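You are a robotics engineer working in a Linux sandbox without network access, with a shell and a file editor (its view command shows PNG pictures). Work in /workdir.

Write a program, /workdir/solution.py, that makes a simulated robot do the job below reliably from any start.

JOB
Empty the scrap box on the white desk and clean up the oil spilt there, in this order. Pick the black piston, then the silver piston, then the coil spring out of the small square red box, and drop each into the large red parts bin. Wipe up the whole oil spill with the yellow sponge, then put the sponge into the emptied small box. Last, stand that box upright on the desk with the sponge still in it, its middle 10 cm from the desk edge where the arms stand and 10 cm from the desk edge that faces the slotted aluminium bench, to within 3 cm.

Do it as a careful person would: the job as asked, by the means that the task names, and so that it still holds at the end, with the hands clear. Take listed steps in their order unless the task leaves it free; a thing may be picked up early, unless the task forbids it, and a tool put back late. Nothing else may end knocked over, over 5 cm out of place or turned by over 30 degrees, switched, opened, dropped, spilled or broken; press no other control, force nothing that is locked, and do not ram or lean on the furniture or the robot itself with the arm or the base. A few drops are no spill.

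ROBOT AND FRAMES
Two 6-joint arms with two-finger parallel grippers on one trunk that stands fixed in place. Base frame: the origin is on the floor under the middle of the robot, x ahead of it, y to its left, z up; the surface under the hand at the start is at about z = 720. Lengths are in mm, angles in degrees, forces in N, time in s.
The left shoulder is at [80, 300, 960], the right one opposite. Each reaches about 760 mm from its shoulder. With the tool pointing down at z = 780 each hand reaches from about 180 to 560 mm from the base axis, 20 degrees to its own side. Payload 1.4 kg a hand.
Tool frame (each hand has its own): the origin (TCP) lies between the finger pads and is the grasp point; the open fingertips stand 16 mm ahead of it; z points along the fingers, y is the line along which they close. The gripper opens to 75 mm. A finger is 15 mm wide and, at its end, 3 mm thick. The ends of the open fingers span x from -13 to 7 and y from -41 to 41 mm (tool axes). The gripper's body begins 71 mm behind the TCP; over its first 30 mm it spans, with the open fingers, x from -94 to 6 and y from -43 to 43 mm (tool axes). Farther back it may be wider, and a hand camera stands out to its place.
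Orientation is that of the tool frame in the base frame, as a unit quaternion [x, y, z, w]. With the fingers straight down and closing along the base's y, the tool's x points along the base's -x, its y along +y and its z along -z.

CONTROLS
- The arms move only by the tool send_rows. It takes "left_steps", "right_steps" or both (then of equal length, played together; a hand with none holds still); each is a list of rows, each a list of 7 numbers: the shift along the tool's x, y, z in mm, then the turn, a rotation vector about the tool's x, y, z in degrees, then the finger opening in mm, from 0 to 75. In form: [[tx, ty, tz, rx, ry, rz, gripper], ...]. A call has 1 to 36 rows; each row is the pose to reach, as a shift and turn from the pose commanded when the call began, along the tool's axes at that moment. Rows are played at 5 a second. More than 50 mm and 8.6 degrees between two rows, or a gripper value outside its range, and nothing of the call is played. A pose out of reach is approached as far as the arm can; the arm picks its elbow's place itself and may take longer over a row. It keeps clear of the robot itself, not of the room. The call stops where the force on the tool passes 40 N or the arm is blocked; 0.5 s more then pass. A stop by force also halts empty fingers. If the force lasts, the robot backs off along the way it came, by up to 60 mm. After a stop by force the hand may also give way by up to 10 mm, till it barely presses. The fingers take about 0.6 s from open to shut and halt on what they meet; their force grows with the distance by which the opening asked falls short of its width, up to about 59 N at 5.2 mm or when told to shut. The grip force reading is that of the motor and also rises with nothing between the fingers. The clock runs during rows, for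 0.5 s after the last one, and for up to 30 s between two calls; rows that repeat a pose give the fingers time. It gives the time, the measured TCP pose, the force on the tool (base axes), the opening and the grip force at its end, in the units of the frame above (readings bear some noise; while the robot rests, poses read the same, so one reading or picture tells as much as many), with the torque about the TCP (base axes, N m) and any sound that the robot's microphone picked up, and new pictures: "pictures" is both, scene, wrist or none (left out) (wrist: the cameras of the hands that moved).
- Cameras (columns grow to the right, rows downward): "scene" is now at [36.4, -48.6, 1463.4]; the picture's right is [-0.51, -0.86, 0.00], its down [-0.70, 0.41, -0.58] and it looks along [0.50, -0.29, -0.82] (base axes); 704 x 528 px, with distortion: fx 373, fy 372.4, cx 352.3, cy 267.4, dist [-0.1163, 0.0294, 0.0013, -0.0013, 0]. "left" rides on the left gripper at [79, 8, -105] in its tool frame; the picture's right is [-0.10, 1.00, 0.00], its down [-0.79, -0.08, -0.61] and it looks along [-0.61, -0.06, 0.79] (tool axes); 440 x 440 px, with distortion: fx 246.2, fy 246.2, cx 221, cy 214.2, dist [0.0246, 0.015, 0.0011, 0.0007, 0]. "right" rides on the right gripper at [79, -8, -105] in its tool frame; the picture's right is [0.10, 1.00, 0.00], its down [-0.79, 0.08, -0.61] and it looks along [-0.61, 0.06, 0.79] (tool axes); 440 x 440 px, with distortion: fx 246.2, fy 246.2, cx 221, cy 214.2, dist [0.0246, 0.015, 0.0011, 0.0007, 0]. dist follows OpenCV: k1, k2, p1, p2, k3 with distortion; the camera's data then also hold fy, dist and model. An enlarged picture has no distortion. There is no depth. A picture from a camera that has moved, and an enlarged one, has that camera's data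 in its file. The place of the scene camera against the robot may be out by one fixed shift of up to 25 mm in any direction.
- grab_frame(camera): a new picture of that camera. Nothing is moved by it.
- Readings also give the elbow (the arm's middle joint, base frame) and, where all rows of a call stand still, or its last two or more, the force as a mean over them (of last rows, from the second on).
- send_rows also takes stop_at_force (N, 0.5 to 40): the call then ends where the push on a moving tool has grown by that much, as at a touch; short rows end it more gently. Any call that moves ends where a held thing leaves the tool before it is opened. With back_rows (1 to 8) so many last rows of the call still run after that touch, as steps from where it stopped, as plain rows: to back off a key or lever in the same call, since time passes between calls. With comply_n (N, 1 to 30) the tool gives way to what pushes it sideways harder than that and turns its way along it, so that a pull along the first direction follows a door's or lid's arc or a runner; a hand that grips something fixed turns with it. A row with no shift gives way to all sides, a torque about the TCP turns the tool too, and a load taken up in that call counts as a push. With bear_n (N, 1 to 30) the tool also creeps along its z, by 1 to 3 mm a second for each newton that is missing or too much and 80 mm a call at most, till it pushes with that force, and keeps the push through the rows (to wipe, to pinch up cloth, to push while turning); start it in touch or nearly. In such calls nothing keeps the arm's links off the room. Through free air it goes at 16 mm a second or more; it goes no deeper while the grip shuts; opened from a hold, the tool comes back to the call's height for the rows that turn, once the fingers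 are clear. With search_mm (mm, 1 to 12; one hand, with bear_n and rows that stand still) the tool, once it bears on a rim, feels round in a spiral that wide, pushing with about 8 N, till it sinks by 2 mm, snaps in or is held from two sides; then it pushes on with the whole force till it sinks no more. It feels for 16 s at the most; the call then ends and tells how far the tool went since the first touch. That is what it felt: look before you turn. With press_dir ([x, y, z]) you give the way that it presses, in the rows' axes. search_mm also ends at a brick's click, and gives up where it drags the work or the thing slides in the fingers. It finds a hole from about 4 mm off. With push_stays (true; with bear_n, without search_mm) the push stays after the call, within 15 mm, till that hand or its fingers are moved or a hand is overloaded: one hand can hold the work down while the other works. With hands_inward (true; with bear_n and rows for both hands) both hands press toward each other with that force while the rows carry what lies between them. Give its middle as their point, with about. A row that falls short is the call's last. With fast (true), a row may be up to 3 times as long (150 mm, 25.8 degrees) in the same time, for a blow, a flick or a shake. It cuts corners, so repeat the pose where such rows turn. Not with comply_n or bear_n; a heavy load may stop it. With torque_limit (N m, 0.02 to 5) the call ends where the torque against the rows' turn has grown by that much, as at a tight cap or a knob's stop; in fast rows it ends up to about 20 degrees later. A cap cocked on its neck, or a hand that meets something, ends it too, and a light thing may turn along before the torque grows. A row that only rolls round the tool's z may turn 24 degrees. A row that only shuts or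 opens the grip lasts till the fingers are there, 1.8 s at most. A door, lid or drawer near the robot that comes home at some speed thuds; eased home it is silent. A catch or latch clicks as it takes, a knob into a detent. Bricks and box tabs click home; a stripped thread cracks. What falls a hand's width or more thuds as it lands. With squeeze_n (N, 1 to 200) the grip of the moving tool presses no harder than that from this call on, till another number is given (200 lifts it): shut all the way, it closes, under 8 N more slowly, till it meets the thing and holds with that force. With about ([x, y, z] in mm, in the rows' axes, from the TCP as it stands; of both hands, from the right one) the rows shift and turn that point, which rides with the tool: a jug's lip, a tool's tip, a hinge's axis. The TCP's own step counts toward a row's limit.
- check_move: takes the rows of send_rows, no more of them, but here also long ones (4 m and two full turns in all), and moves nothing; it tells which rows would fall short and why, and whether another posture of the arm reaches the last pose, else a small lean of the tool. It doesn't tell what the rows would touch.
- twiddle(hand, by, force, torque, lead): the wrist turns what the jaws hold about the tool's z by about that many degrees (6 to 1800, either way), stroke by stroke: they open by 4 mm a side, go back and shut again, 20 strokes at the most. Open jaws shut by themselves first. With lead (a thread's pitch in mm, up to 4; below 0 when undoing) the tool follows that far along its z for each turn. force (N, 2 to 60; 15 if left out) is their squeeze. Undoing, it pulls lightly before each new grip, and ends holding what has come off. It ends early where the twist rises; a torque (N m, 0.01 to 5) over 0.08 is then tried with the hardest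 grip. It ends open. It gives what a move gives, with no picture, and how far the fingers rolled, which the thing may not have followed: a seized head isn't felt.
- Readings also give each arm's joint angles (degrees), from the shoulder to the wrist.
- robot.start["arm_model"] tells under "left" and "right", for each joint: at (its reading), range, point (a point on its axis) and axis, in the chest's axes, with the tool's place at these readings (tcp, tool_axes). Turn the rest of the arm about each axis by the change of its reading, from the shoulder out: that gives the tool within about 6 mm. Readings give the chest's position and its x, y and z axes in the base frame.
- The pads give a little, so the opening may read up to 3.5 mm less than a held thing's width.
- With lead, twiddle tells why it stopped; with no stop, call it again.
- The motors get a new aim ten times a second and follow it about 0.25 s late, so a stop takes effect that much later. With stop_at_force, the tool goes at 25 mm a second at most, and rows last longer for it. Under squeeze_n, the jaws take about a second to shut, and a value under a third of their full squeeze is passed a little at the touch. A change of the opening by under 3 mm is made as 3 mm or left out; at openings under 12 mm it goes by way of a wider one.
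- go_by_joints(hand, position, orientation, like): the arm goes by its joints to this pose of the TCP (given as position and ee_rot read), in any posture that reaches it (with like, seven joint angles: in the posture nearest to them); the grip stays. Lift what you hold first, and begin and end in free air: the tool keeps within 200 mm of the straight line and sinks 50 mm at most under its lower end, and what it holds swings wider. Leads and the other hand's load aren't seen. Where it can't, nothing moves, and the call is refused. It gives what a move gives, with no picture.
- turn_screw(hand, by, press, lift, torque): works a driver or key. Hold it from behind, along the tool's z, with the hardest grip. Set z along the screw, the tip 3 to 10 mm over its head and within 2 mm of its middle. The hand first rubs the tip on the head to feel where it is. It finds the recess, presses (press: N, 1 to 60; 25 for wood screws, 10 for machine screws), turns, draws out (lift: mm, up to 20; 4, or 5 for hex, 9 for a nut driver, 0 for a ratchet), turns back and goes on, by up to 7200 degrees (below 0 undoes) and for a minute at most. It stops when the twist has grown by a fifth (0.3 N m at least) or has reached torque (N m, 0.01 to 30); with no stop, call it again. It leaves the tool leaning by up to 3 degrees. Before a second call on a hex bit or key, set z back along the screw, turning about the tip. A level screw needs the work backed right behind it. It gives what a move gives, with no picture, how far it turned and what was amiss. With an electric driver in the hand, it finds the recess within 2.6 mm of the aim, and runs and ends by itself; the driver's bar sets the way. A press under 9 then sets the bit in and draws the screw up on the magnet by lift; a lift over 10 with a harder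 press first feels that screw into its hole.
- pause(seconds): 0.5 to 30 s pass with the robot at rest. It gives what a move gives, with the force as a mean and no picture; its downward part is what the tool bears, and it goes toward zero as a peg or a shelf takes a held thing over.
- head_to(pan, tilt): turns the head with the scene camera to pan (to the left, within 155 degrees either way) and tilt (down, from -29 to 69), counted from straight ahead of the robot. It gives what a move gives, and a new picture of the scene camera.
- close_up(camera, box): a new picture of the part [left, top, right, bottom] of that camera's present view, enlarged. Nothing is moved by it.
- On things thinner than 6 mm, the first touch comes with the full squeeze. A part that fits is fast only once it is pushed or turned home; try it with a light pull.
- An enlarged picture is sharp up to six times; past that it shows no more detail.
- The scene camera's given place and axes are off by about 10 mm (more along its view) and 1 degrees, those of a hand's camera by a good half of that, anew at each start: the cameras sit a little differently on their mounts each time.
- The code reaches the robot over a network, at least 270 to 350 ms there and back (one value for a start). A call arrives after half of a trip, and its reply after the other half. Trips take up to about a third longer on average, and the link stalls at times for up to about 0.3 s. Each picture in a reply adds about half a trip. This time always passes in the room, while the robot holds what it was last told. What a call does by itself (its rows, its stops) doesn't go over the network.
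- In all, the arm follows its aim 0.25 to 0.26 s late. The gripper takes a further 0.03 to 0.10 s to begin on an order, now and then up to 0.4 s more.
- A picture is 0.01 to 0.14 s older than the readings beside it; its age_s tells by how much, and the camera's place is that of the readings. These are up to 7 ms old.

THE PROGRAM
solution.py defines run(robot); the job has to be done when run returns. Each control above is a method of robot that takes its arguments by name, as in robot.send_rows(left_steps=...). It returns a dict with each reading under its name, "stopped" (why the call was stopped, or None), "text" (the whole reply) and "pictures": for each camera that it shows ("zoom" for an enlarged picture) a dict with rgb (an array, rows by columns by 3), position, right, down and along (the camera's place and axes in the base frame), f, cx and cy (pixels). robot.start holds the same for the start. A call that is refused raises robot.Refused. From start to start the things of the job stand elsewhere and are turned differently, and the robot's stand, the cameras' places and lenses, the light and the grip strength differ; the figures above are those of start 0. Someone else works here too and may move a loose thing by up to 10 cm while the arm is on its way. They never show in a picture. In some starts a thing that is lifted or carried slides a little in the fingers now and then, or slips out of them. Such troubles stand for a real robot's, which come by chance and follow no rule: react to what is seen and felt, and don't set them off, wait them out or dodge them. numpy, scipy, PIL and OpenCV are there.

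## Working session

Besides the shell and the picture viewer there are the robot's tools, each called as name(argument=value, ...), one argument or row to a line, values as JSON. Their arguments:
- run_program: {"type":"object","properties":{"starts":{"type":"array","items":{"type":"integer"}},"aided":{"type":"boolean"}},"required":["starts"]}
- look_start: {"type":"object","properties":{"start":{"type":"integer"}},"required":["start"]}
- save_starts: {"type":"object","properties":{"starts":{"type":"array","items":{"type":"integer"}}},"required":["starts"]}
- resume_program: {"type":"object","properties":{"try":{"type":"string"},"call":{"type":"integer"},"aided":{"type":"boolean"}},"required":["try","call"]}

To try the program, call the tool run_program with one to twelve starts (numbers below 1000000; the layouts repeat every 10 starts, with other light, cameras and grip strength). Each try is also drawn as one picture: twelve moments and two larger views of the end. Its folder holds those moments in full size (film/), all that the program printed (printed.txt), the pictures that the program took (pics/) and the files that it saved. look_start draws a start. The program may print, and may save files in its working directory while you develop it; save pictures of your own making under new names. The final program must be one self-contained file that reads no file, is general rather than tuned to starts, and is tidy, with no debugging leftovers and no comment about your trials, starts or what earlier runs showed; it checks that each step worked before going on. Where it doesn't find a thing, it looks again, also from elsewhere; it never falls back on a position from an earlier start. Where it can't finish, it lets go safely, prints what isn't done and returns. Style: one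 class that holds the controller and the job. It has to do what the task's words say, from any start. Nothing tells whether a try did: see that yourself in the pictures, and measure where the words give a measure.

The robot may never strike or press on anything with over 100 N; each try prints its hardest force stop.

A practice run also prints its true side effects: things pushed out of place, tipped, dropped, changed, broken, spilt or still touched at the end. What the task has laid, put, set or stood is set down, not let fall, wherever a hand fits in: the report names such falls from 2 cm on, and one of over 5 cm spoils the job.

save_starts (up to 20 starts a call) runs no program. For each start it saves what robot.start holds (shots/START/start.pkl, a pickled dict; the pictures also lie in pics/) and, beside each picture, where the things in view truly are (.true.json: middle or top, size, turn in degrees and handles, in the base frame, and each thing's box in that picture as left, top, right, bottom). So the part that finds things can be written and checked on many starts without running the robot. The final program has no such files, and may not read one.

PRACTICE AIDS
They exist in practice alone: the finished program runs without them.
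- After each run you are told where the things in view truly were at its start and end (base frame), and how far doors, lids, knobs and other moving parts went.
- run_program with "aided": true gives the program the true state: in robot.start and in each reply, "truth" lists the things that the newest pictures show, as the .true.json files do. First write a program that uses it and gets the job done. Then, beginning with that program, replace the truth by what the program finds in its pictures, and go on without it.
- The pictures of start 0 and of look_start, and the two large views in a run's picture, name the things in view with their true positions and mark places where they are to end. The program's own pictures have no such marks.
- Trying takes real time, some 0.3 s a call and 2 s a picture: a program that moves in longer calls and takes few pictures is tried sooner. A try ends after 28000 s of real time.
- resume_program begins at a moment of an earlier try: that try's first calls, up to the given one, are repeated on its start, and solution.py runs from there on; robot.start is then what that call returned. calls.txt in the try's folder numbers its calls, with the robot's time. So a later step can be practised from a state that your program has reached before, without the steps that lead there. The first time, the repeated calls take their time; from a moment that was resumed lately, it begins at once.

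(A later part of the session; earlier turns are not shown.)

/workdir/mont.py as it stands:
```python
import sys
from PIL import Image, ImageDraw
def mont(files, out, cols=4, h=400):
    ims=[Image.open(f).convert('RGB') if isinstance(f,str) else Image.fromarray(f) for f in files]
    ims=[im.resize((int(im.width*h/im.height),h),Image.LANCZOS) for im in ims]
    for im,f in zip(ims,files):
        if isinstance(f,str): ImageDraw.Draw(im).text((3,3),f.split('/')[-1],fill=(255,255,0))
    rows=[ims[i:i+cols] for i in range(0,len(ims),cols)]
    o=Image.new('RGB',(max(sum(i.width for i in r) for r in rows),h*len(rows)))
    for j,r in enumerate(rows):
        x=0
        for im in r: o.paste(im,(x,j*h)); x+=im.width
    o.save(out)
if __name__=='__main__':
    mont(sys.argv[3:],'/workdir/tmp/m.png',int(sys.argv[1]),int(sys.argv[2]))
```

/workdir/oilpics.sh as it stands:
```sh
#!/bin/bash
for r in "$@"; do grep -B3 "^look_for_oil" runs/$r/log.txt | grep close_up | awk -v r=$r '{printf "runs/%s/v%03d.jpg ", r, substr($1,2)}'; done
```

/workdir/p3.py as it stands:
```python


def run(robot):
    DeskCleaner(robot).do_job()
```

run_program(
  starts=[173,178,152,180,181,182,184,185,186,187,189,183],
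  aided=true,
)

```text
start 173: the program ran to its end; ended at 403 s after 165 calls; force stops 0; side effects: none; picture: runs/031_start173/film.png
truly, at the start (base frame, mm): large piston middle [509.0, -269.0, 735.0], turned -102.0 degrees; parts bin middle [762.0, -130.0, 782.0], turned 14.0 degrees; small piston middle [534.0, -308.0, 735.0], turned -102.0 degrees; coil spring middle [541.0, -276.0, 732.0], turned -102.0 degrees; sponge middle [420.0, -220.0, 731.0]; reject box middle [521.0, -288.0, 740.0], turned -102.0 degrees; white desk top [620.0, -200.0, 720.0], turned -180.0 degrees; wide-bore barrel middle [424.0, 564.0, 816.0], turned 116.0 degrees; narrow-bore barrel middle [480.0, 564.0, 816.0], turned 79.0 degrees; wide-bore barrel middle [536.0, 564.0, 816.0], turned 42.0 degrees; network cable middle [636.0, -128.0, 727.0]; barrel tray middle [480.0, 620.0, 805.0], turned -180.0 degrees; cap pusher middle [755.0, 367.0, 840.0], slid to 0.0 (shut 0.0, open 74.0); space bar middle [651.0, -570.0, 744.0], slid to -0.0 (shut 0.0, open 2.0); laptop middle [669.0, -595.0, 736.0], turned -93.0 degrees
truly, at the end (base frame, mm): large piston middle [807.0, -127.0, 731.0], turned 107.0 degrees; parts bin middle [762.0, -130.0, 782.0], turned 14.0 degrees; sponge middle [470.0, -118.0, 735.0]; reject box middle [470.0, -119.0, 740.0], turned -97.0 degrees; white desk top [620.0, -200.0, 720.0], turned -180.0 degrees; barrel tray middle [480.0, 620.0, 805.0], turned -180.0 degrees; cap pusher middle [755.0, 367.0, 840.0], slid to 0.0 (shut 0.0, open 74.0); space bar middle [651.0, -570.0, 744.0], slid to -0.0 (shut 0.0, open 2.0)
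truly, parts that move: cap pusher slides from 0 (shut) to 74 (open) mm: 0 at the start, 0 to 0 on the way, 0 at the end; space bar slides from 0 (shut) to 2 (open) mm: -0 at the start, -0 to -0 on the way, -0 at the end; escape key slides from 0 (shut) to 2 (open) mm: -0 at the start, -0 to -0 on the way, -0 at the end; enter key slides from 0 (shut) to 2 (open) mm: -0 at the start, -0 to -0 on the way, -0 at the end; laptop lid turns from 0 (shut) to 130 (open) degrees: 112 at the start, 112 to 112 on the way, 112 at the end
The job is done.

start 178: the program ran to its end; ended at 341 s after 142 calls; force stops 0; side effects: none; picture: runs/031_start178/film.png
truly, at the start (base frame, mm): large piston middle [445.0, -304.0, 735.0], turned 81.0 degrees; parts bin middle [743.0, -130.0, 782.0], turned 147.0 degrees; small piston middle [418.0, -266.0, 735.0], turned 81.0 degrees; coil spring middle [413.0, -299.0, 732.0], turned 81.0 degrees; sponge middle [420.0, -170.0, 731.0]; reject box middle [432.0, -286.0, 740.0], turned 81.0 degrees; white desk top [620.0, -150.0, 720.0], turned -180.0 degrees; narrow-bore barrel middle [480.0, 614.0, 816.0], turned 79.0 degrees; wide-bore barrel middle [536.0, 614.0, 816.0], turned 42.0 degrees; space bar middle [651.0, -520.0, 744.0], slid to -0.0 (shut 0.0, open 2.0); network cable middle [636.0, -78.0, 727.0]; cap pusher middle [755.0, 417.0, 840.0], slid to 0.0 (shut 0.0, open 74.0); barrel tray middle [480.0, 670.0, 805.0], turned -180.0 degrees; escape key middle [754.0, -403.0, 744.0], slid to -0.0 (shut 0.0, open 2.0); laptop middle [669.0, -545.0, 736.0], turned -93.0 degrees; sticky note middle [576.0, -659.0, 744.0], turned -89.0 degrees
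truly, at the end (base frame, mm): parts bin middle [743.0, -130.0, 782.0], turned 147.0 degrees; sponge middle [458.0, -81.0, 735.0]; reject box middle [459.0, -76.0, 740.0], turned 73.0 degrees; white desk top [620.0, -150.0, 720.0], turned -180.0 degrees; cap pusher middle [755.0, 417.0, 840.0], slid to 0.0 (shut 0.0, open 74.0); barrel tray middle [480.0, 670.0, 805.0], turned -180.0 degrees; space bar middle [651.0, -520.0, 744.0], slid to -0.0 (shut 0.0, open 2.0); sticky note middle [576.0, -659.0, 744.0], turned -89.0 degrees
truly, parts that move: space bar slides from 0 (shut) to 2 (open) mm: -0 at the start, -0 to -0 on the way, -0 at the end; cap pusher slides from 0 (shut) to 74 (open) mm: 0 at the start, 0 to 0 on the way, 0 at the end; escape key slides from 0 (shut) to 2 (open) mm: -0 at the start, -0 to -0 on the way, -0 at the end; enter key slides from 0 (shut) to 2 (open) mm: -0 at the start, -0 to -0 on the way, -0 at the end; laptop lid turns from 0 (shut) to 130 (open) degrees: 112 at the start, 112 to 112 on the way, 112 at the end
The job is done.

start 152: the program ran to its end; ended at 412 s after 158 calls; force stops 0; side effects: none; picture: runs/031_start152/film.png
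truly, at the start (base frame, mm): large piston middle [436.0, -215.0, 735.0], turned -144.0 degrees; parts bin middle [640.0, -61.0, 783.0], turned 22.0 degrees; small piston middle [429.0, -261.0, 735.0], turned -144.0 degrees; coil spring middle [456.0, -241.0, 732.0], turned -144.0 degrees; sponge middle [370.0, -170.0, 731.0]; reject box middle [433.0, -237.0, 740.0], turned -144.0 degrees; white desk top [570.0, -150.0, 720.0], turned -180.0 degrees; space bar middle [601.0, -520.0, 744.0], slid to -0.0 (shut 0.0, open 2.0); network cable middle [587.0, -77.0, 727.0]; escape key middle [704.0, -403.0, 744.0], slid to -0.0 (shut 0.0, open 2.0); laptop middle [619.0, -545.0, 736.0], turned -93.0 degrees; hex bolt middle [687.0, -112.0, 729.0], turned -169.0 degrees; hex bolt middle [672.0, -73.0, 729.0], turned -35.0 degrees; hex bolt middle [655.0, -33.0, 729.0], turned 99.0 degrees; hex bolt middle [639.0, 5.0, 729.0], turned -128.0 degrees; enter key middle [635.0, -649.0, 744.0], slid to -0.0 (shut 0.0, open 2.0)
truly, at the end (base frame, mm): large piston middle [682.0, -21.0, 732.0], turned -129.0 degrees; parts bin middle [640.0, -61.0, 783.0], turned 22.0 degrees; small piston middle [686.0, -45.0, 735.0], turned -125.0 degrees; sponge middle [402.0, -61.0, 735.0]; reject box middle [410.0, -70.0, 740.0], turned -144.0 degrees; white desk top [570.0, -150.0, 720.0], turned -180.0 degrees; space bar middle [601.0, -520.0, 744.0], slid to -0.0 (shut 0.0, open 2.0); sticky note middle [526.0, -659.0, 744.0], turned -89.0 degrees; hex bolt middle [639.0, 5.0, 728.0], turned -128.0 degrees; laptop middle [619.0, -545.0, 736.0], turned -93.0 degrees; large piston middle [838.0, 268.0, 828.0], turned -180.0 degrees; small piston middle [838.0, 242.0, 828.0],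 turned -180.0 degrees
truly, parts that move: space bar slides from 0 (shut) to 2 (open) mm: -0 at the start, -0 to -0 on the way, -0 at the end; escape key slides from 0 (shut) to 2 (open) mm: -0 at the start, -0 to -0 on the way, -0 at the end; enter key slides from 0 (shut) to 2 (open) mm: -0 at the start, -0 to -0 on the way, -0 at the end; laptop lid turns from 0 (shut) to 130 (open) degrees: 112 at the start, 112 to 112 on the way, 112 at the end
The job is done.

start 180: the program ran to its end; ended at 335 s after 140 calls; force stops 0; side effects: none; picture: runs/031_start180/film.png
truly, at the start (base frame, mm): large piston middle [439.0, -233.0, 735.0], turned 163.0 degrees; parts bin middle [630.0, -118.0, 784.0], turned 93.0 degrees; small piston middle [398.0, -255.0, 735.0], turned 163.0 degrees; coil spring middle [429.0, -265.0, 732.0], turned 163.0 degrees; sponge middle [320.0, -170.0, 731.0]; reject box middle [419.0, -244.0, 740.0], turned 163.0 degrees; white desk top [520.0, -150.0, 720.0], turned -180.0 degrees; wide-bore barrel middle [436.0, 614.0, 816.0], turned 42.0 degrees; cap pusher middle [655.0, 417.0, 840.0], slid to 0.0 (shut 0.0, open 74.0); space bar middle [551.0, -520.0, 744.0], slid to -0.0 (shut 0.0, open 2.0); barrel tray middle [380.0, 670.0, 805.0], turned -180.0 degrees
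truly, at the end (base frame, mm): large piston middle [603.0, -181.0, 731.0], turned 165.0 degrees; parts bin middle [630.0, -118.0, 784.0], turned 93.0 degrees; small piston middle [702.0, -127.0, 731.0], turned -113.0 degrees; coil spring middle [666.0, -114.0, 733.0], turned 76.0 degrees; sponge middle [362.0, -71.0, 735.0]; reject box middle [363.0, -70.0, 740.0], turned 157.0 degrees; white desk top [520.0, -150.0, 720.0], turned -180.0 degrees; space bar middle [551.0, -520.0, 744.0], slid to -0.0 (shut 0.0, open 2.0); sticky note middle [476.0, -659.0, 744.0], turned -89.0 degrees; laptop middle [569.0, -545.0, 736.0], turned -93.0 degrees; wide-bore barrel middle [324.0, 614.0, 816.0], turned 116.0 degrees; narrow-bore barrel middle [380.0, 614.0, 816.0], turned 79.0 degrees; wide-bore barrel middle [436.0, 614.0, 816.0], turned 42.0 degrees; escape key middle [654.0, -403.0, 744.0], slid to -0.0 (shut 0.0, open 2.0); cap pusher middle [655.0, 417.0, 840.0], slid to 0.0 (shut 0.0, open 74.0); enter key middle [585.0, -649.0, 744.0], slid to -0.0 (shut 0.0, open 2.0)
truly, parts that move: cap pusher slides from 0 (shut) to 74 (open) mm: 0 at the start, 0 to 0 on the way, 0 at the end; space bar slides from 0 (shut) to 2 (open) mm: -0 at the start, -0 to -0 on the way, -0 at the end; escape key slides from 0 (shut) to 2 (open) mm: -0 at the start, -0 to -0 on the way, -0 at the end; enter key slides from 0 (shut) to 2 (open) mm: -0 at the start, -0 to -0 on the way, -0 at the end; laptop lid turns from 0 (shut) to 130 (open) degrees: 112 at the start, 112 to 112 on the way, 112 at the end
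The job is done.

start 181: the program ran to its end; ended at 338 s after 133 calls; force stops 0; side effects: none; picture: runs/031_start181/film.png
truly, at the start (base frame, mm): large piston middle [332.0, -252.0, 735.0], turned 78.0 degrees; parts bin middle [645.0, -135.0, 782.0], turned 74.0 degrees; small piston middle [307.0, -213.0, 735.0], turned 77.0 degrees; coil spring middle [300.0, -245.0, 732.0], turned 78.0 degrees; sponge middle [320.0, -120.0, 731.0]; reject box middle [320.0, -233.0, 740.0], turned 78.0 degrees; white desk top [520.0, -100.0, 720.0], turned -180.0 degrees; space bar middle [551.0, -470.0, 744.0], slid to -0.0 (shut 0.0, open 2.0); escape key middle [654.0, -353.0, 744.0], slid to -0.0 (shut 0.0, open 2.0); laptop middle [569.0, -495.0, 736.0], turned -93.0 degrees; hex bolt middle [661.0, -166.0, 728.0], turned -51.0 degrees; network cable middle [536.0, -28.0, 727.0]; sticky note middle [476.0, -609.0, 744.0], turned -89.0 degrees; hex bolt middle [674.0, -117.0, 728.0], turned 16.0 degrees; hex bolt middle [700.0, -177.0, 728.0], turned 175.0 degrees; enter key middle [585.0, -599.0, 744.0], slid to -0.0 (shut 0.0, open 2.0)
truly, at the end (base frame, mm): large piston middle [668.0, -155.0, 731.0], turned -120.0 degrees; parts bin middle [645.0, -135.0, 782.0], turned 74.0 degrees; small piston middle [671.0, -128.0, 734.0], turned 35.0 degrees; coil spring middle [670.0, -92.0, 732.0], turned 146.0 degrees; sponge middle [357.0, -14.0, 735.0]; reject box middle [357.0, -13.0, 740.0], turned 73.0 degrees; white desk top [520.0, -100.0, 720.0], turned -180.0 degrees; space bar middle [551.0, -470.0, 744.0], slid to -0.0 (shut 0.0, open 2.0); sticky note middle [476.0, -609.0, 744.0], turned -89.0 degrees; laptop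 middle [569.0, -495.0, 736.0], turned -93.0 degrees; network cable middle [536.0, -28.0, 727.0]; small piston middle [788.0, 292.0, 828.0], turned -180.0 degrees; large piston middle [788.0, 318.0, 828.0], turned -180.0 degrees; enter key middle [585.0, -599.0, 744.0], slid to -0.0 (shut 0.0, open 2.0); escape key middle [654.0, -353.0, 744.0], slid to -0.0 (shut 0.0, open 2.0); small piston middle [814.0, 292.0, 828.0], turned -180.0 degrees
truly, parts that move: space bar slides from 0 (shut) to 2 (open) mm: -0 at the start, -0 to -0 on the way, -0 at the end; escape key slides from 0 (shut) to 2 (open) mm: -0 at the start, -0 to -0 on the way, -0 at the end; enter key slides from 0 (shut) to 2 (open) mm: -0 at the start, -0 to -0 on the way, -0 at the end; laptop lid turns from 0 (shut) to 130 (open) degrees: 112 at the start, 112 to 112 on the way, 112 at the end
The job is done.

start 182: the program ran to its end; ended at 482 s after 195 calls; force stops 0; side effects: none; picture: runs/031_start182/film.png
truly, at the start (base frame, mm): large piston middle [436.0, -215.0, 735.0], turned -144.0 degrees; parts bin middle [640.0, -61.0, 783.0], turned 22.0 degrees; small piston middle [429.0, -261.0, 735.0], turned -144.0 degrees; coil spring middle [456.0, -241.0, 732.0], turned -144.0 degrees; sponge middle [370.0, -170.0, 731.0]; reject box middle [433.0, -237.0, 740.0], turned -144.0 degrees; white desk top [570.0, -150.0, 720.0], turned -180.0 degrees; narrow-bore barrel middle [430.0, 614.0, 816.0], turned 79.0 degrees; space bar middle [601.0, -520.0, 744.0], slid to -0.0 (shut 0.0, open 2.0); network cable middle [587.0, -77.0, 727.0]; wide-bore barrel middle [486.0, 614.0, 816.0], turned 42.0 degrees; laptop middle [619.0, -545.0, 736.0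], turned -93.0 degrees; barrel tray middle [430.0, 670.0, 805.0], turned -180.0 degrees; large piston middle [838.0, 268.0, 828.0], turned -180.0 degrees; small piston middle [838.0, 242.0, 828.0], turned -180.0 degrees
truly, at the end (base frame, mm): large piston middle [690.0, -30.0, 731.0], turned -76.0 degrees; parts bin middle [640.0, -61.0, 783.0], turned 22.0 degrees; coil spring middle [667.0, -38.0, 732.0], turned 120.0 degrees; sponge middle [414.0, -72.0, 735.0]; reject box middle [413.0, -69.0, 740.0], turned -145.0 degrees; white desk top [570.0, -150.0, 720.0], turned -180.0 degrees; wide-bore barrel middle [486.0, 614.0, 816.0], turned 42.0 degrees; barrel tray middle [430.0, 670.0, 805.0], turned -180.0 degrees; space bar middle [601.0, -520.0, 744.0], slid to -0.0 (shut 0.0, open 2.0); sticky note middle [526.0, -659.0, 744.0], turned -89.0 degrees; hex bolt middle [639.0, 5.0, 728.0], turned -128.0 degrees; laptop middle [619.0, -545.0, 736.0], turned -93.0 degrees; large piston middle [838.0, 268.0, 828.0], turned -180.0 degrees; small piston middle [838.0, 242.0, 828.0], turned -180.0 degrees; network cable middle [587.0, -77.0, 727.0]
truly, parts that move: space bar slides from 0 (shut) to 2 (open) mm: -0 at the start, -0 to -0 on the way, -0 at the end; escape key slides from 0 (shut) to 2 (open) mm: -0 at the start, -0 to -0 on the way, -0 at the end; laptop lid turns from 0 (shut) to 130 (open) degrees: 112 at the start, 112 to 112 on the way, 112 at the end; enter key slides from 0 (shut) to 2 (open) mm: -0 at the start, -0 to -0 on the way, -0 at the end
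The job is done.

start 184: the program ran to its end; ended at 321 s after 134 calls; force stops 0; side effects: none; picture: runs/031_start184/film.png
truly, at the start (base frame, mm): large piston middle [348.0, -223.0, 735.0], turned -173.0 degrees; parts bin middle [622.0, -133.0, 784.0], turned -141.0 degrees; small piston middle [319.0, -260.0, 735.0], turned -173.0 degrees; coil spring middle [352.0, -256.0, 732.0], turned -173.0 degrees; sponge middle [320.0, -170.0, 731.0]; reject box middle [334.0, -241.0, 740.0], turned -173.0 degrees; white desk top [520.0, -150.0, 720.0], turned -180.0 degrees; cap pusher middle [655.0, 417.0, 840.0], slid to 0.0 (shut 0.0, open 74.0); space bar middle [551.0, -520.0, 744.0], slid to -0.0 (shut 0.0, open 2.0); network cable middle [536.0, -78.0, 727.0]; wide-bore barrel middle [436.0, 614.0, 816.0], turned 42.0 degrees; hex bolt middle [627.0, -98.0, 730.0], turned 94.0 degrees; hex bolt middle [600.0, -66.0, 731.0], turned -40.0 degrees; hex bolt middle [653.0, -132.0, 730.0], turned -132.0 degrees; laptop middle [569.0, -545.0, 736.0], turned -93.0 degrees; hex bolt middle [680.0, -164.0, 729.0], turned 2.0 degrees
truly, at the end (base frame, mm): large piston middle [663.0, -180.0, 739.0], turned 66.0 degrees; parts bin middle [622.0, -133.0, 784.0], turned -141.0 degrees; small piston middle [592.0, -118.0, 733.0], turned 100.0 degrees; coil spring middle [668.0, -102.0, 734.0], turned 112.0 degrees; sponge middle [357.0, -69.0, 735.0]; reject box middle [355.0, -68.0, 740.0], turned -172.0 degrees; white desk top [520.0, -150.0, 720.0], turned -180.0 degrees; cap pusher middle [655.0, 417.0, 840.0], slid to 0.0 (shut 0.0, open 74.0); narrow-bore barrel middle [380.0, 614.0, 816.0], turned 79.0 degrees; wide-bore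 barrel middle [436.0, 614.0, 816.0], turned 42.0 degrees; space bar middle [551.0, -520.0, 744.0], slid to -0.0 (shut 0.0, open 2.0); sticky note middle [476.0, -659.0, 744.0], turned -89.0 degrees; barrel tray middle [380.0, 670.0, 805.0], turned -180.0 degrees; laptop middle [569.0, -545.0, 736.0], turned -93.0 degrees; large piston middle [788.0, 268.0, 828.0], turned -180.0 degrees; small piston middle [788.0, 242.0, 828.0], turned -180.0 degrees
truly, parts that move: cap pusher slides from 0 (shut) to 74 (open) mm: 0 at the start, 0 to 0 on the way, 0 at the end; space bar slides from 0 (shut) to 2 (open) mm: -0 at the start, -0 to -0 on the way, -0 at the end; enter key slides from 0 (shut) to 2 (open) mm: -0 at the start, -0 to -0 on the way, -0 at the end; escape key slides from 0 (shut) to 2 (open) mm: -0 at the start, -0 to -0 on the way, -0 at the end; laptop lid turns from 0 (shut) to 130 (open) degrees: 112 at the start, 112 to 112 on the way, 112 at the end
The job is done.

start 185: the program ran to its end; ended at 369 s after 148 calls; force stops 0; side effects: none; picture: runs/031_start185/film.png
truly, at the start (base frame, mm): large piston middle [484.0, -317.0, 735.0], turned 98.0 degrees; parts bin middle [757.0, -109.0, 782.0], turned 166.0 degrees; small piston middle [447.0, -288.0, 735.0], turned 98.0 degrees; sponge middle [420.0, -220.0, 731.0]; reject box middle [466.0, -303.0, 740.0], turned 98.0 degrees; white desk top [620.0, -200.0, 720.0], turned -180.0 degrees; barrel tray middle [480.0, 620.0, 805.0], turned -180.0 degrees; cap pusher middle [755.0, 367.0, 840.0], slid to 0.0 (shut 0.0, open 74.0); sticky note middle [576.0, -709.0, 744.0], turned -89.0 degrees
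truly, at the end (base frame, mm): parts bin middle [757.0, -109.0, 782.0], turned 166.0 degrees; sponge middle [453.0, -116.0, 735.0]; reject box middle [453.0, -116.0, 740.0], turned 101.0 degrees; white desk top [620.0, -200.0, 720.0], turned -180.0 degrees; barrel tray middle [480.0, 620.0, 805.0], turned -180.0 degrees; cap pusher middle [755.0, 367.0, 840.0], slid to 0.0 (shut 0.0, open 74.0); space bar middle [651.0, -570.0, 744.0], slid to -0.0 (shut 0.0, open 2.0)
truly, parts that move: cap pusher slides from 0 (shut) to 74 (open) mm: 0 at the start, 0 to 0 on the way, 0 at the end; space bar slides from 0 (shut) to 2 (open) mm: -0 at the start, -0 to -0 on the way, -0 at the end; escape key slides from 0 (shut) to 2 (open) mm: -0 at the start, -0 to -0 on the way, -0 at the end; enter key slides from 0 (shut) to 2 (open) mm: -0 at the start, -0 to -0 on the way, -0 at the end; laptop lid turns from 0 (shut) to 130 (open) degrees: 112 at the start, 112 to 112 on the way, 112 at the end
The job is done.

start 186: the program ran to its end; ended at 362 s after 150 calls; force stops 0; side effects: none; picture: runs/031_start186/film.png
truly, at the start (base frame, mm): large piston middle [488.0, -324.0, 735.0], turned 127.0 degrees; parts bin middle [693.0, -255.0, 782.0], turned 1.0 degrees; sponge middle [370.0, -220.0, 731.0]; reject box middle [466.0, -321.0, 740.0], turned 127.0 degrees; white desk top [570.0, -200.0, 720.0], turned -180.0 degrees; narrow-bore barrel middle [430.0, 564.0, 816.0], turned 79.0 degrees; wide-bore barrel middle [486.0, 564.0, 816.0], turned 42.0 degrees; cap pusher middle [705.0, 367.0, 840.0], slid to 0.0 (shut 0.0, open 74.0); barrel tray middle [430.0, 620.0, 805.0], turned -180.0 degrees; sticky note middle [526.0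, -709.0, 744.0], turned -89.0 degrees; space bar middle [601.0, -570.0, 744.0], slid to -0.0 (shut 0.0, open 2.0)
truly, at the end (base frame, mm): parts bin middle [693.0, -255.0, 782.0], turned 1.0 degrees; sponge middle [403.0, -119.0, 735.0]; reject box middle [398.0, -108.0, 740.0], turned 119.0 degrees; white desk top [570.0, -200.0, 720.0], turned -180.0 degrees; wide-bore barrel middle [374.0, 564.0, 816.0], turned 116.0 degrees; narrow-bore barrel middle [430.0, 564.0, 816.0], turned 79.0 degrees; wide-bore barrel middle [486.0, 564.0, 816.0], turned 42.0 degrees; cap pusher middle [705.0, 367.0, 840.0], slid to 0.0 (shut 0.0, open 74.0); narrow-bore barrel middle [430.0, 620.0, 816.0], turned -32.0 degrees; barrel tray middle [430.0, 620.0, 805.0], turned -180.0 degrees; wide-bore barrel middle [486.0, 620.0, 816.0], turned -69.0 degrees; space bar middle [601.0, -570.0, 744.0], slid to -0.0 (shut 0.0, open 2.0); sticky note middle [526.0, -709.0, 744.0], turned -89.0 degrees; laptop middle [619.0, -595.0, 736.0], turned -93.0 degrees
truly, parts that move: cap pusher slides from 0 (shut) to 74 (open) mm: 0 at the start, 0 to 0 on the way, 0 at the end; space bar slides from 0 (shut) to 2 (open) mm: -0 at the start, -0 to -0 on the way, -0 at the end; escape key slides from 0 (shut) to 2 (open) mm: -0 at the start, -0 to -0 on the way, -0 at the end; laptop lid turns from 0 (shut) to 130 (open) degrees: 112 at the start, 112 to 112 on the way, 112 at the end; enter key slides from 0 (shut) to 2 (open) mm: -0 at the start, -0 to -0 on the way, -0 at the end
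The job is done.

start 187: the program ran to its end; ended at 351 s after 142 calls; force stops 0; side effects: none; picture: runs/031_start187/film.png
truly, at the start (base frame, mm): large piston middle [326.0, -243.0, 735.0], turned 74.0 degrees; parts bin middle [654.0, -112.0, 782.0], turned -8.0 degrees; small piston middle [303.0, -202.0, 735.0], turned 74.0 degrees; coil spring middle [294.0, -234.0, 732.0], turned 74.0 degrees; sponge middle [320.0, -120.0, 731.0]; reject box middle [315.0, -223.0, 740.0], turned 74.0 degrees; white desk top [520.0, -100.0, 720.0], turned -180.0 degrees; space bar middle [551.0, -470.0, 744.0], slid to -0.0 (shut 0.0, open 2.0); sticky note middle [476.0, -609.0, 744.0], turned -89.0 degrees; cap pusher middle [655.0, 467.0, 840.0], slid to 0.0 (shut 0.0, open 74.0); laptop middle [569.0, -495.0, 736.0], turned -93.0 degrees
truly, at the end (base frame, mm): large piston middle [715.0, -95.0, 731.0], turned 153.0 degrees; parts bin middle [654.0, -112.0, 782.0], turned -8.0 degrees; sponge middle [358.0, -8.0, 735.0]; reject box middle [357.0, -9.0, 740.0], turned 76.0 degrees; white desk top [520.0, -100.0, 720.0], turned -180.0 degrees; space bar middle [551.0, -470.0, 744.0], slid to -0.0 (shut 0.0, open 2.0); sticky note middle [476.0, -609.0, 744.0], turned -89.0 degrees; laptop middle [569.0, -495.0, 736.0], turned -93.0 degrees; enter key middle [585.0, -599.0, 744.0], slid to -0.0 (shut 0.0, open 2.0); escape key middle [654.0, -353.0, 744.0], slid to -0.0 (shut 0.0, open 2.0); cap pusher middle [655.0, 467.0, 840.0], slid to 0.0 (shut 0.0, open 74.0)
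truly, parts that move: space bar slides from 0 (shut) to 2 (open) mm: -0 at the start, -0 to -0 on the way, -0 at the end; cap pusher slides from 0 (shut) to 74 (open) mm: 0 at the start, 0 to 0 on the way, 0 at the end; enter key slides from 0 (shut) to 2 (open) mm: -0 at the start, -0 to -0 on the way, -0 at the end; escape key slides from 0 (shut) to 2 (open) mm: -0 at the start, -0 to -0 on the way, -0 at the end; laptop lid turns from 0 (shut) to 130 (open) degrees: 112 at the start, 112 to 112 on the way, 112 at the end
The job is done.

start 189: the program ran to its end; ended at 388 s after 161 calls; force stops 0; side effects: none; picture: runs/031_start189/film.png
truly, at the start (base frame, mm): large piston middle [310.0, -360.0, 735.0], turned -41.0 degrees; parts bin middle [635.0, -175.0, 782.0], turned 139.0 degrees; small piston middle [357.0, -358.0, 735.0], turned -42.0 degrees; coil spring middle [332.0, -336.0, 732.0], turned -41.0 degrees; sponge middle [320.0, -220.0, 731.0]; reject box middle [333.0, -359.0, 740.0], turned -41.0 degrees; white desk top [520.0, -200.0, 720.0], turned -180.0 degrees; cap pusher middle [655.0, 367.0, 840.0], slid to 0.0 (shut 0.0, open 74.0); network cable middle [536.0, -128.0, 727.0]; space bar middle [551.0, -570.0, 744.0], slid to -0.0 (shut 0.0, open 2.0); hex bolt middle [696.0, -143.0, 728.0], turned -120.0 degrees; laptop middle [569.0, -595.0, 736.0], turned -93.0 degrees; large piston middle [788.0, 218.0, 828.0], turned -180.0 degrees; small piston middle [788.0, 192.0, 828.0], turned -180.0 degrees; large piston middle [814.0, 218.0, 828.0], turned -180.0 degrees; small piston middle [814.0, 192.0, 828.0], turned -180.0 degrees
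truly, at the end (base frame, mm): large piston middle [721.0, -146.0, 731.0], turned -177.0 degrees; parts bin middle [635.0, -175.0, 782.0], turned 139.0 degrees; coil spring middle [624.0, -213.0, 732.0], turned -175.0 degrees; sponge middle [356.0, -118.0, 735.0]; reject box middle [360.0, -113.0, 740.0], turned -42.0 degrees; white desk top [520.0, -200.0, 720.0], turned -180.0 degrees; cap pusher middle [655.0, 367.0, 840.0], slid to 0.0 (shut 0.0, open 74.0); narrow-bore barrel middle [380.0, 564.0, 816.0], turned 79.0 degrees; wide-bore barrel middle [436.0, 564.0, 816.0], turned 42.0 degrees; barrel tray middle [380.0, 620.0, 805.0], turned -180.0 degrees; space bar middle [551.0, -570.0, 744.0], slid to -0.0 (shut 0.0, open 2.0); laptop middle [569.0, -595.0, 736.0], turned -93.0 degrees; sticky note middle [476.0, -709.0, 744.0], turned -89.0 degrees; large piston middle [788.0, 218.0, 828.0], turned -180.0 degrees; small piston middle [788.0, 192.0, 828.0], turned -180.0 degrees; escape key middle [654.0, -453.0, 744.0], slid to -0.0 (shut 0.0, open 2.0)
truly, parts that move: cap pusher slides from 0 (shut) to 74 (open) mm: 0 at the start, 0 to 0 on the way, 0 at the end; space bar slides from 0 (shut) to 2 (open) mm: -0 at the start, -0 to -0 on the way, -0 at the end; escape key slides from 0 (shut) to 2 (open) mm: -0 at the start, -0 to -0 on the way, -0 at the end; enter key slides from 0 (shut) to 2 (open) mm: -0 at the start, -0 to -0 on the way, -0 at the end
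The job is done.

start 183: the program ran to its end; ended at 401 s after 168 calls; force stops 0; side effects: none; picture: runs/031_start183/film.png
truly, at the start (base frame, mm): large piston middle [509.0, -269.0, 735.0], turned -102.0 degrees; parts bin middle [762.0, -130.0, 782.0], turned 14.0 degrees; small piston middle [534.0, -308.0, 735.0], turned -102.0 degrees; coil spring middle [541.0, -276.0, 732.0], turned -102.0 degrees; sponge middle [420.0, -220.0, 731.0]; reject box middle [521.0, -288.0, 740.0], turned -102.0 degrees; white desk top [620.0, -200.0, 720.0], turned -180.0 degrees; air shut-off valve middle [203.0, 545.0, 911.0], turned to 90.0 degrees (shut 0.0, open 90.0); wide-bore barrel middle [424.0, 564.0, 816.0], turned 116.0 degrees; narrow-bore barrel middle [480.0, 564.0, 816.0], turned 79.0 degrees; wide-bore barrel middle [424.0, 620.0, 816.0], turned 5.0 degrees; wide-bore barrel middle [536.0, 564.0, 816.0], turned 42.0 degrees; narrow-bore barrel middle [480.0, 620.0, 816.0], turned -32.0 degrees; barrel tray middle [480.0, 620.0, 805.0], turned -180.0 degrees
truly, at the end (base frame, mm): parts bin middle [762.0, -130.0, 782.0], turned 13.0 degrees; sponge middle [465.0, -121.0, 735.0]; reject box middle [466.0, -120.0, 740.0], turned -97.0 degrees; white desk top [620.0, -200.0, 720.0], turned -180.0 degrees; wide-bore barrel middle [424.0, 564.0, 816.0], turned 116.0 degrees; narrow-bore barrel middle [480.0, 564.0, 816.0], turned 79.0 degrees; wide-bore barrel middle [424.0, 620.0, 816.0], turned 5.0 degrees; wide-bore barrel middle [536.0, 564.0, 816.0], turned 42.0 degrees; narrow-bore barrel middle [480.0, 620.0, 816.0], turned -32.0 degrees; barrel tray middle [480.0, 620.0, 805.0], turned -180.0 degrees;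 space bar middle [651.0, -570.0, 744.0], slid to -0.0 (shut 0.0, open 2.0)
truly, parts that move: air shut-off valve turns from 0 (shut) to 90 (open) degrees: 90 at the start, 90 to 90 on the way, 90 at the end; space bar slides from 0 (shut) to 2 (open) mm: -0 at the start, -0 to -0 on the way, -0 at the end; escape key slides from 0 (shut) to 2 (open) mm: -0 at the start, -0 to -0 on the way, -0 at the end; enter key slides from 0 (shut) to 2 (open) mm: -0 at the start, -0 to -0 on the way, -0 at the end
The job is done.
```

```bash
cd /workdir && python3 summ.py runs/031_* | sed 's/STOP#[0-9]*:left//g'; python3 mont.py 7 170 $(./oilpics.sh $(cd runs; ls -d 031_*))
```

```text
031_start152 158 P D - P D - P D - S W W W sits L B down
031_start173 165 P D - P D - P D -  S W sits L B down
031_start178 142 P D - P D - P D - S W sits L B down
031_start180 140 P D - P D - P D -  S W sits L B down
031_start181 133 P D - P D - P D - S W sits L B down
031_start182 195 P D - P D - P D - S W down B down S W sits L B down
031_start183 168 P D - P D - P D -  S W sits L B down
031_start184 134 P D - P D - P D - S W sits L B down
031_start185 148 P D - P D - P D - S W sits L B down
031_start186 150 P D - P D - P D -  S W sits L B down
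031_start187 142 P D - P D - P D -  S W sits L B down
031_start189 161 P D - P D - P D -  S W sits L B down B down
```

View /workdir/tmp/m.png

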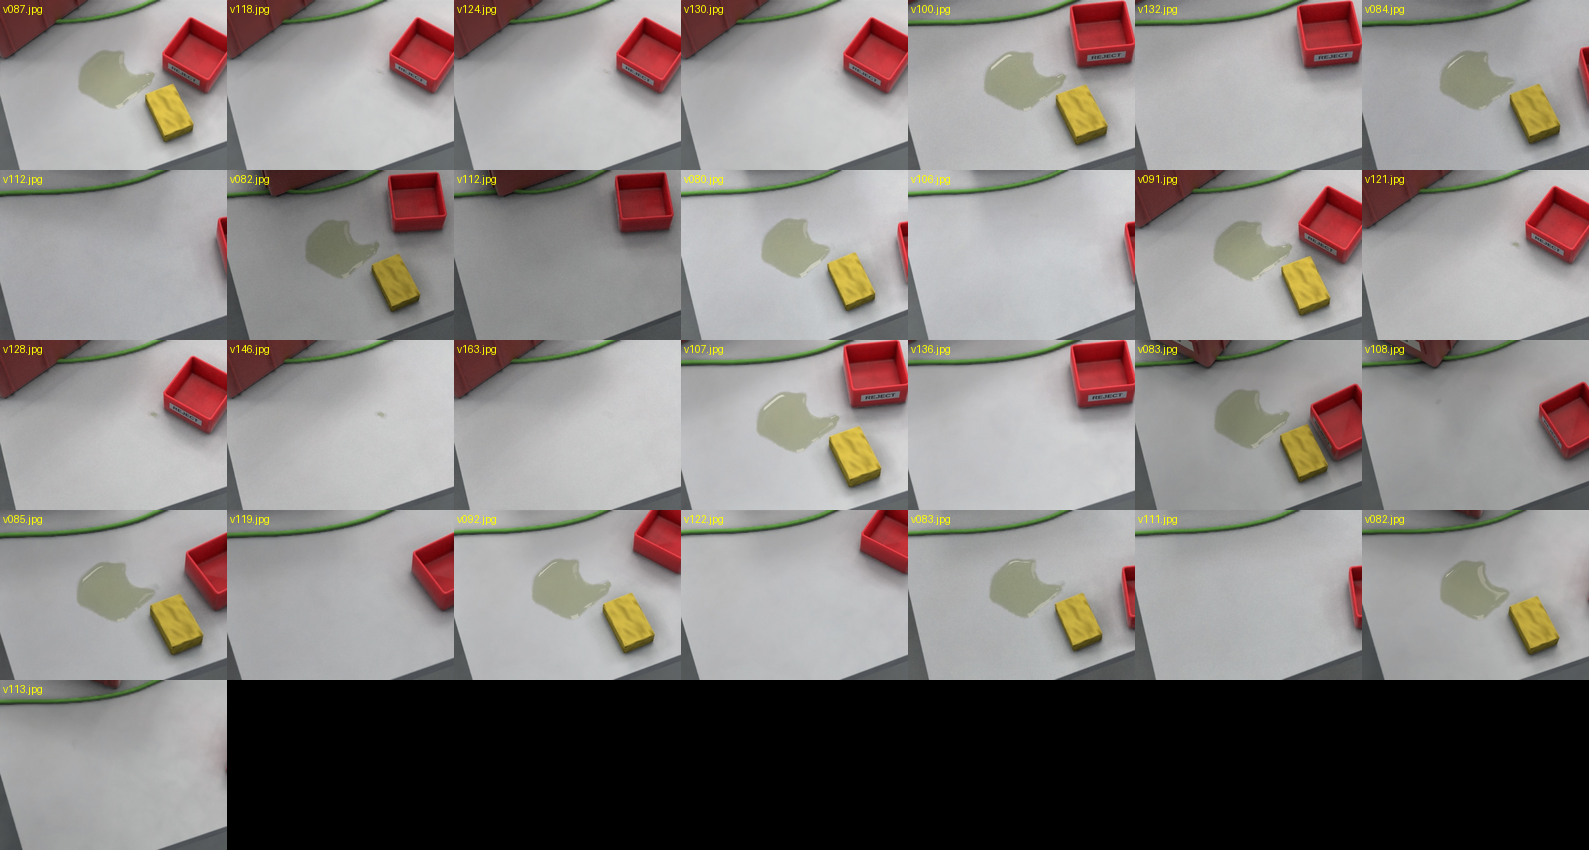

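```bash
cd /workdir && cat p1.py p2.py p3.py > solution.py; python3 -c "import solution"; cp solution.py tmp/sol_v3.py; awk 'length>140{print FILENAME": "FNR": "length}' p1.py p2.py
```

```text
(no output)
```

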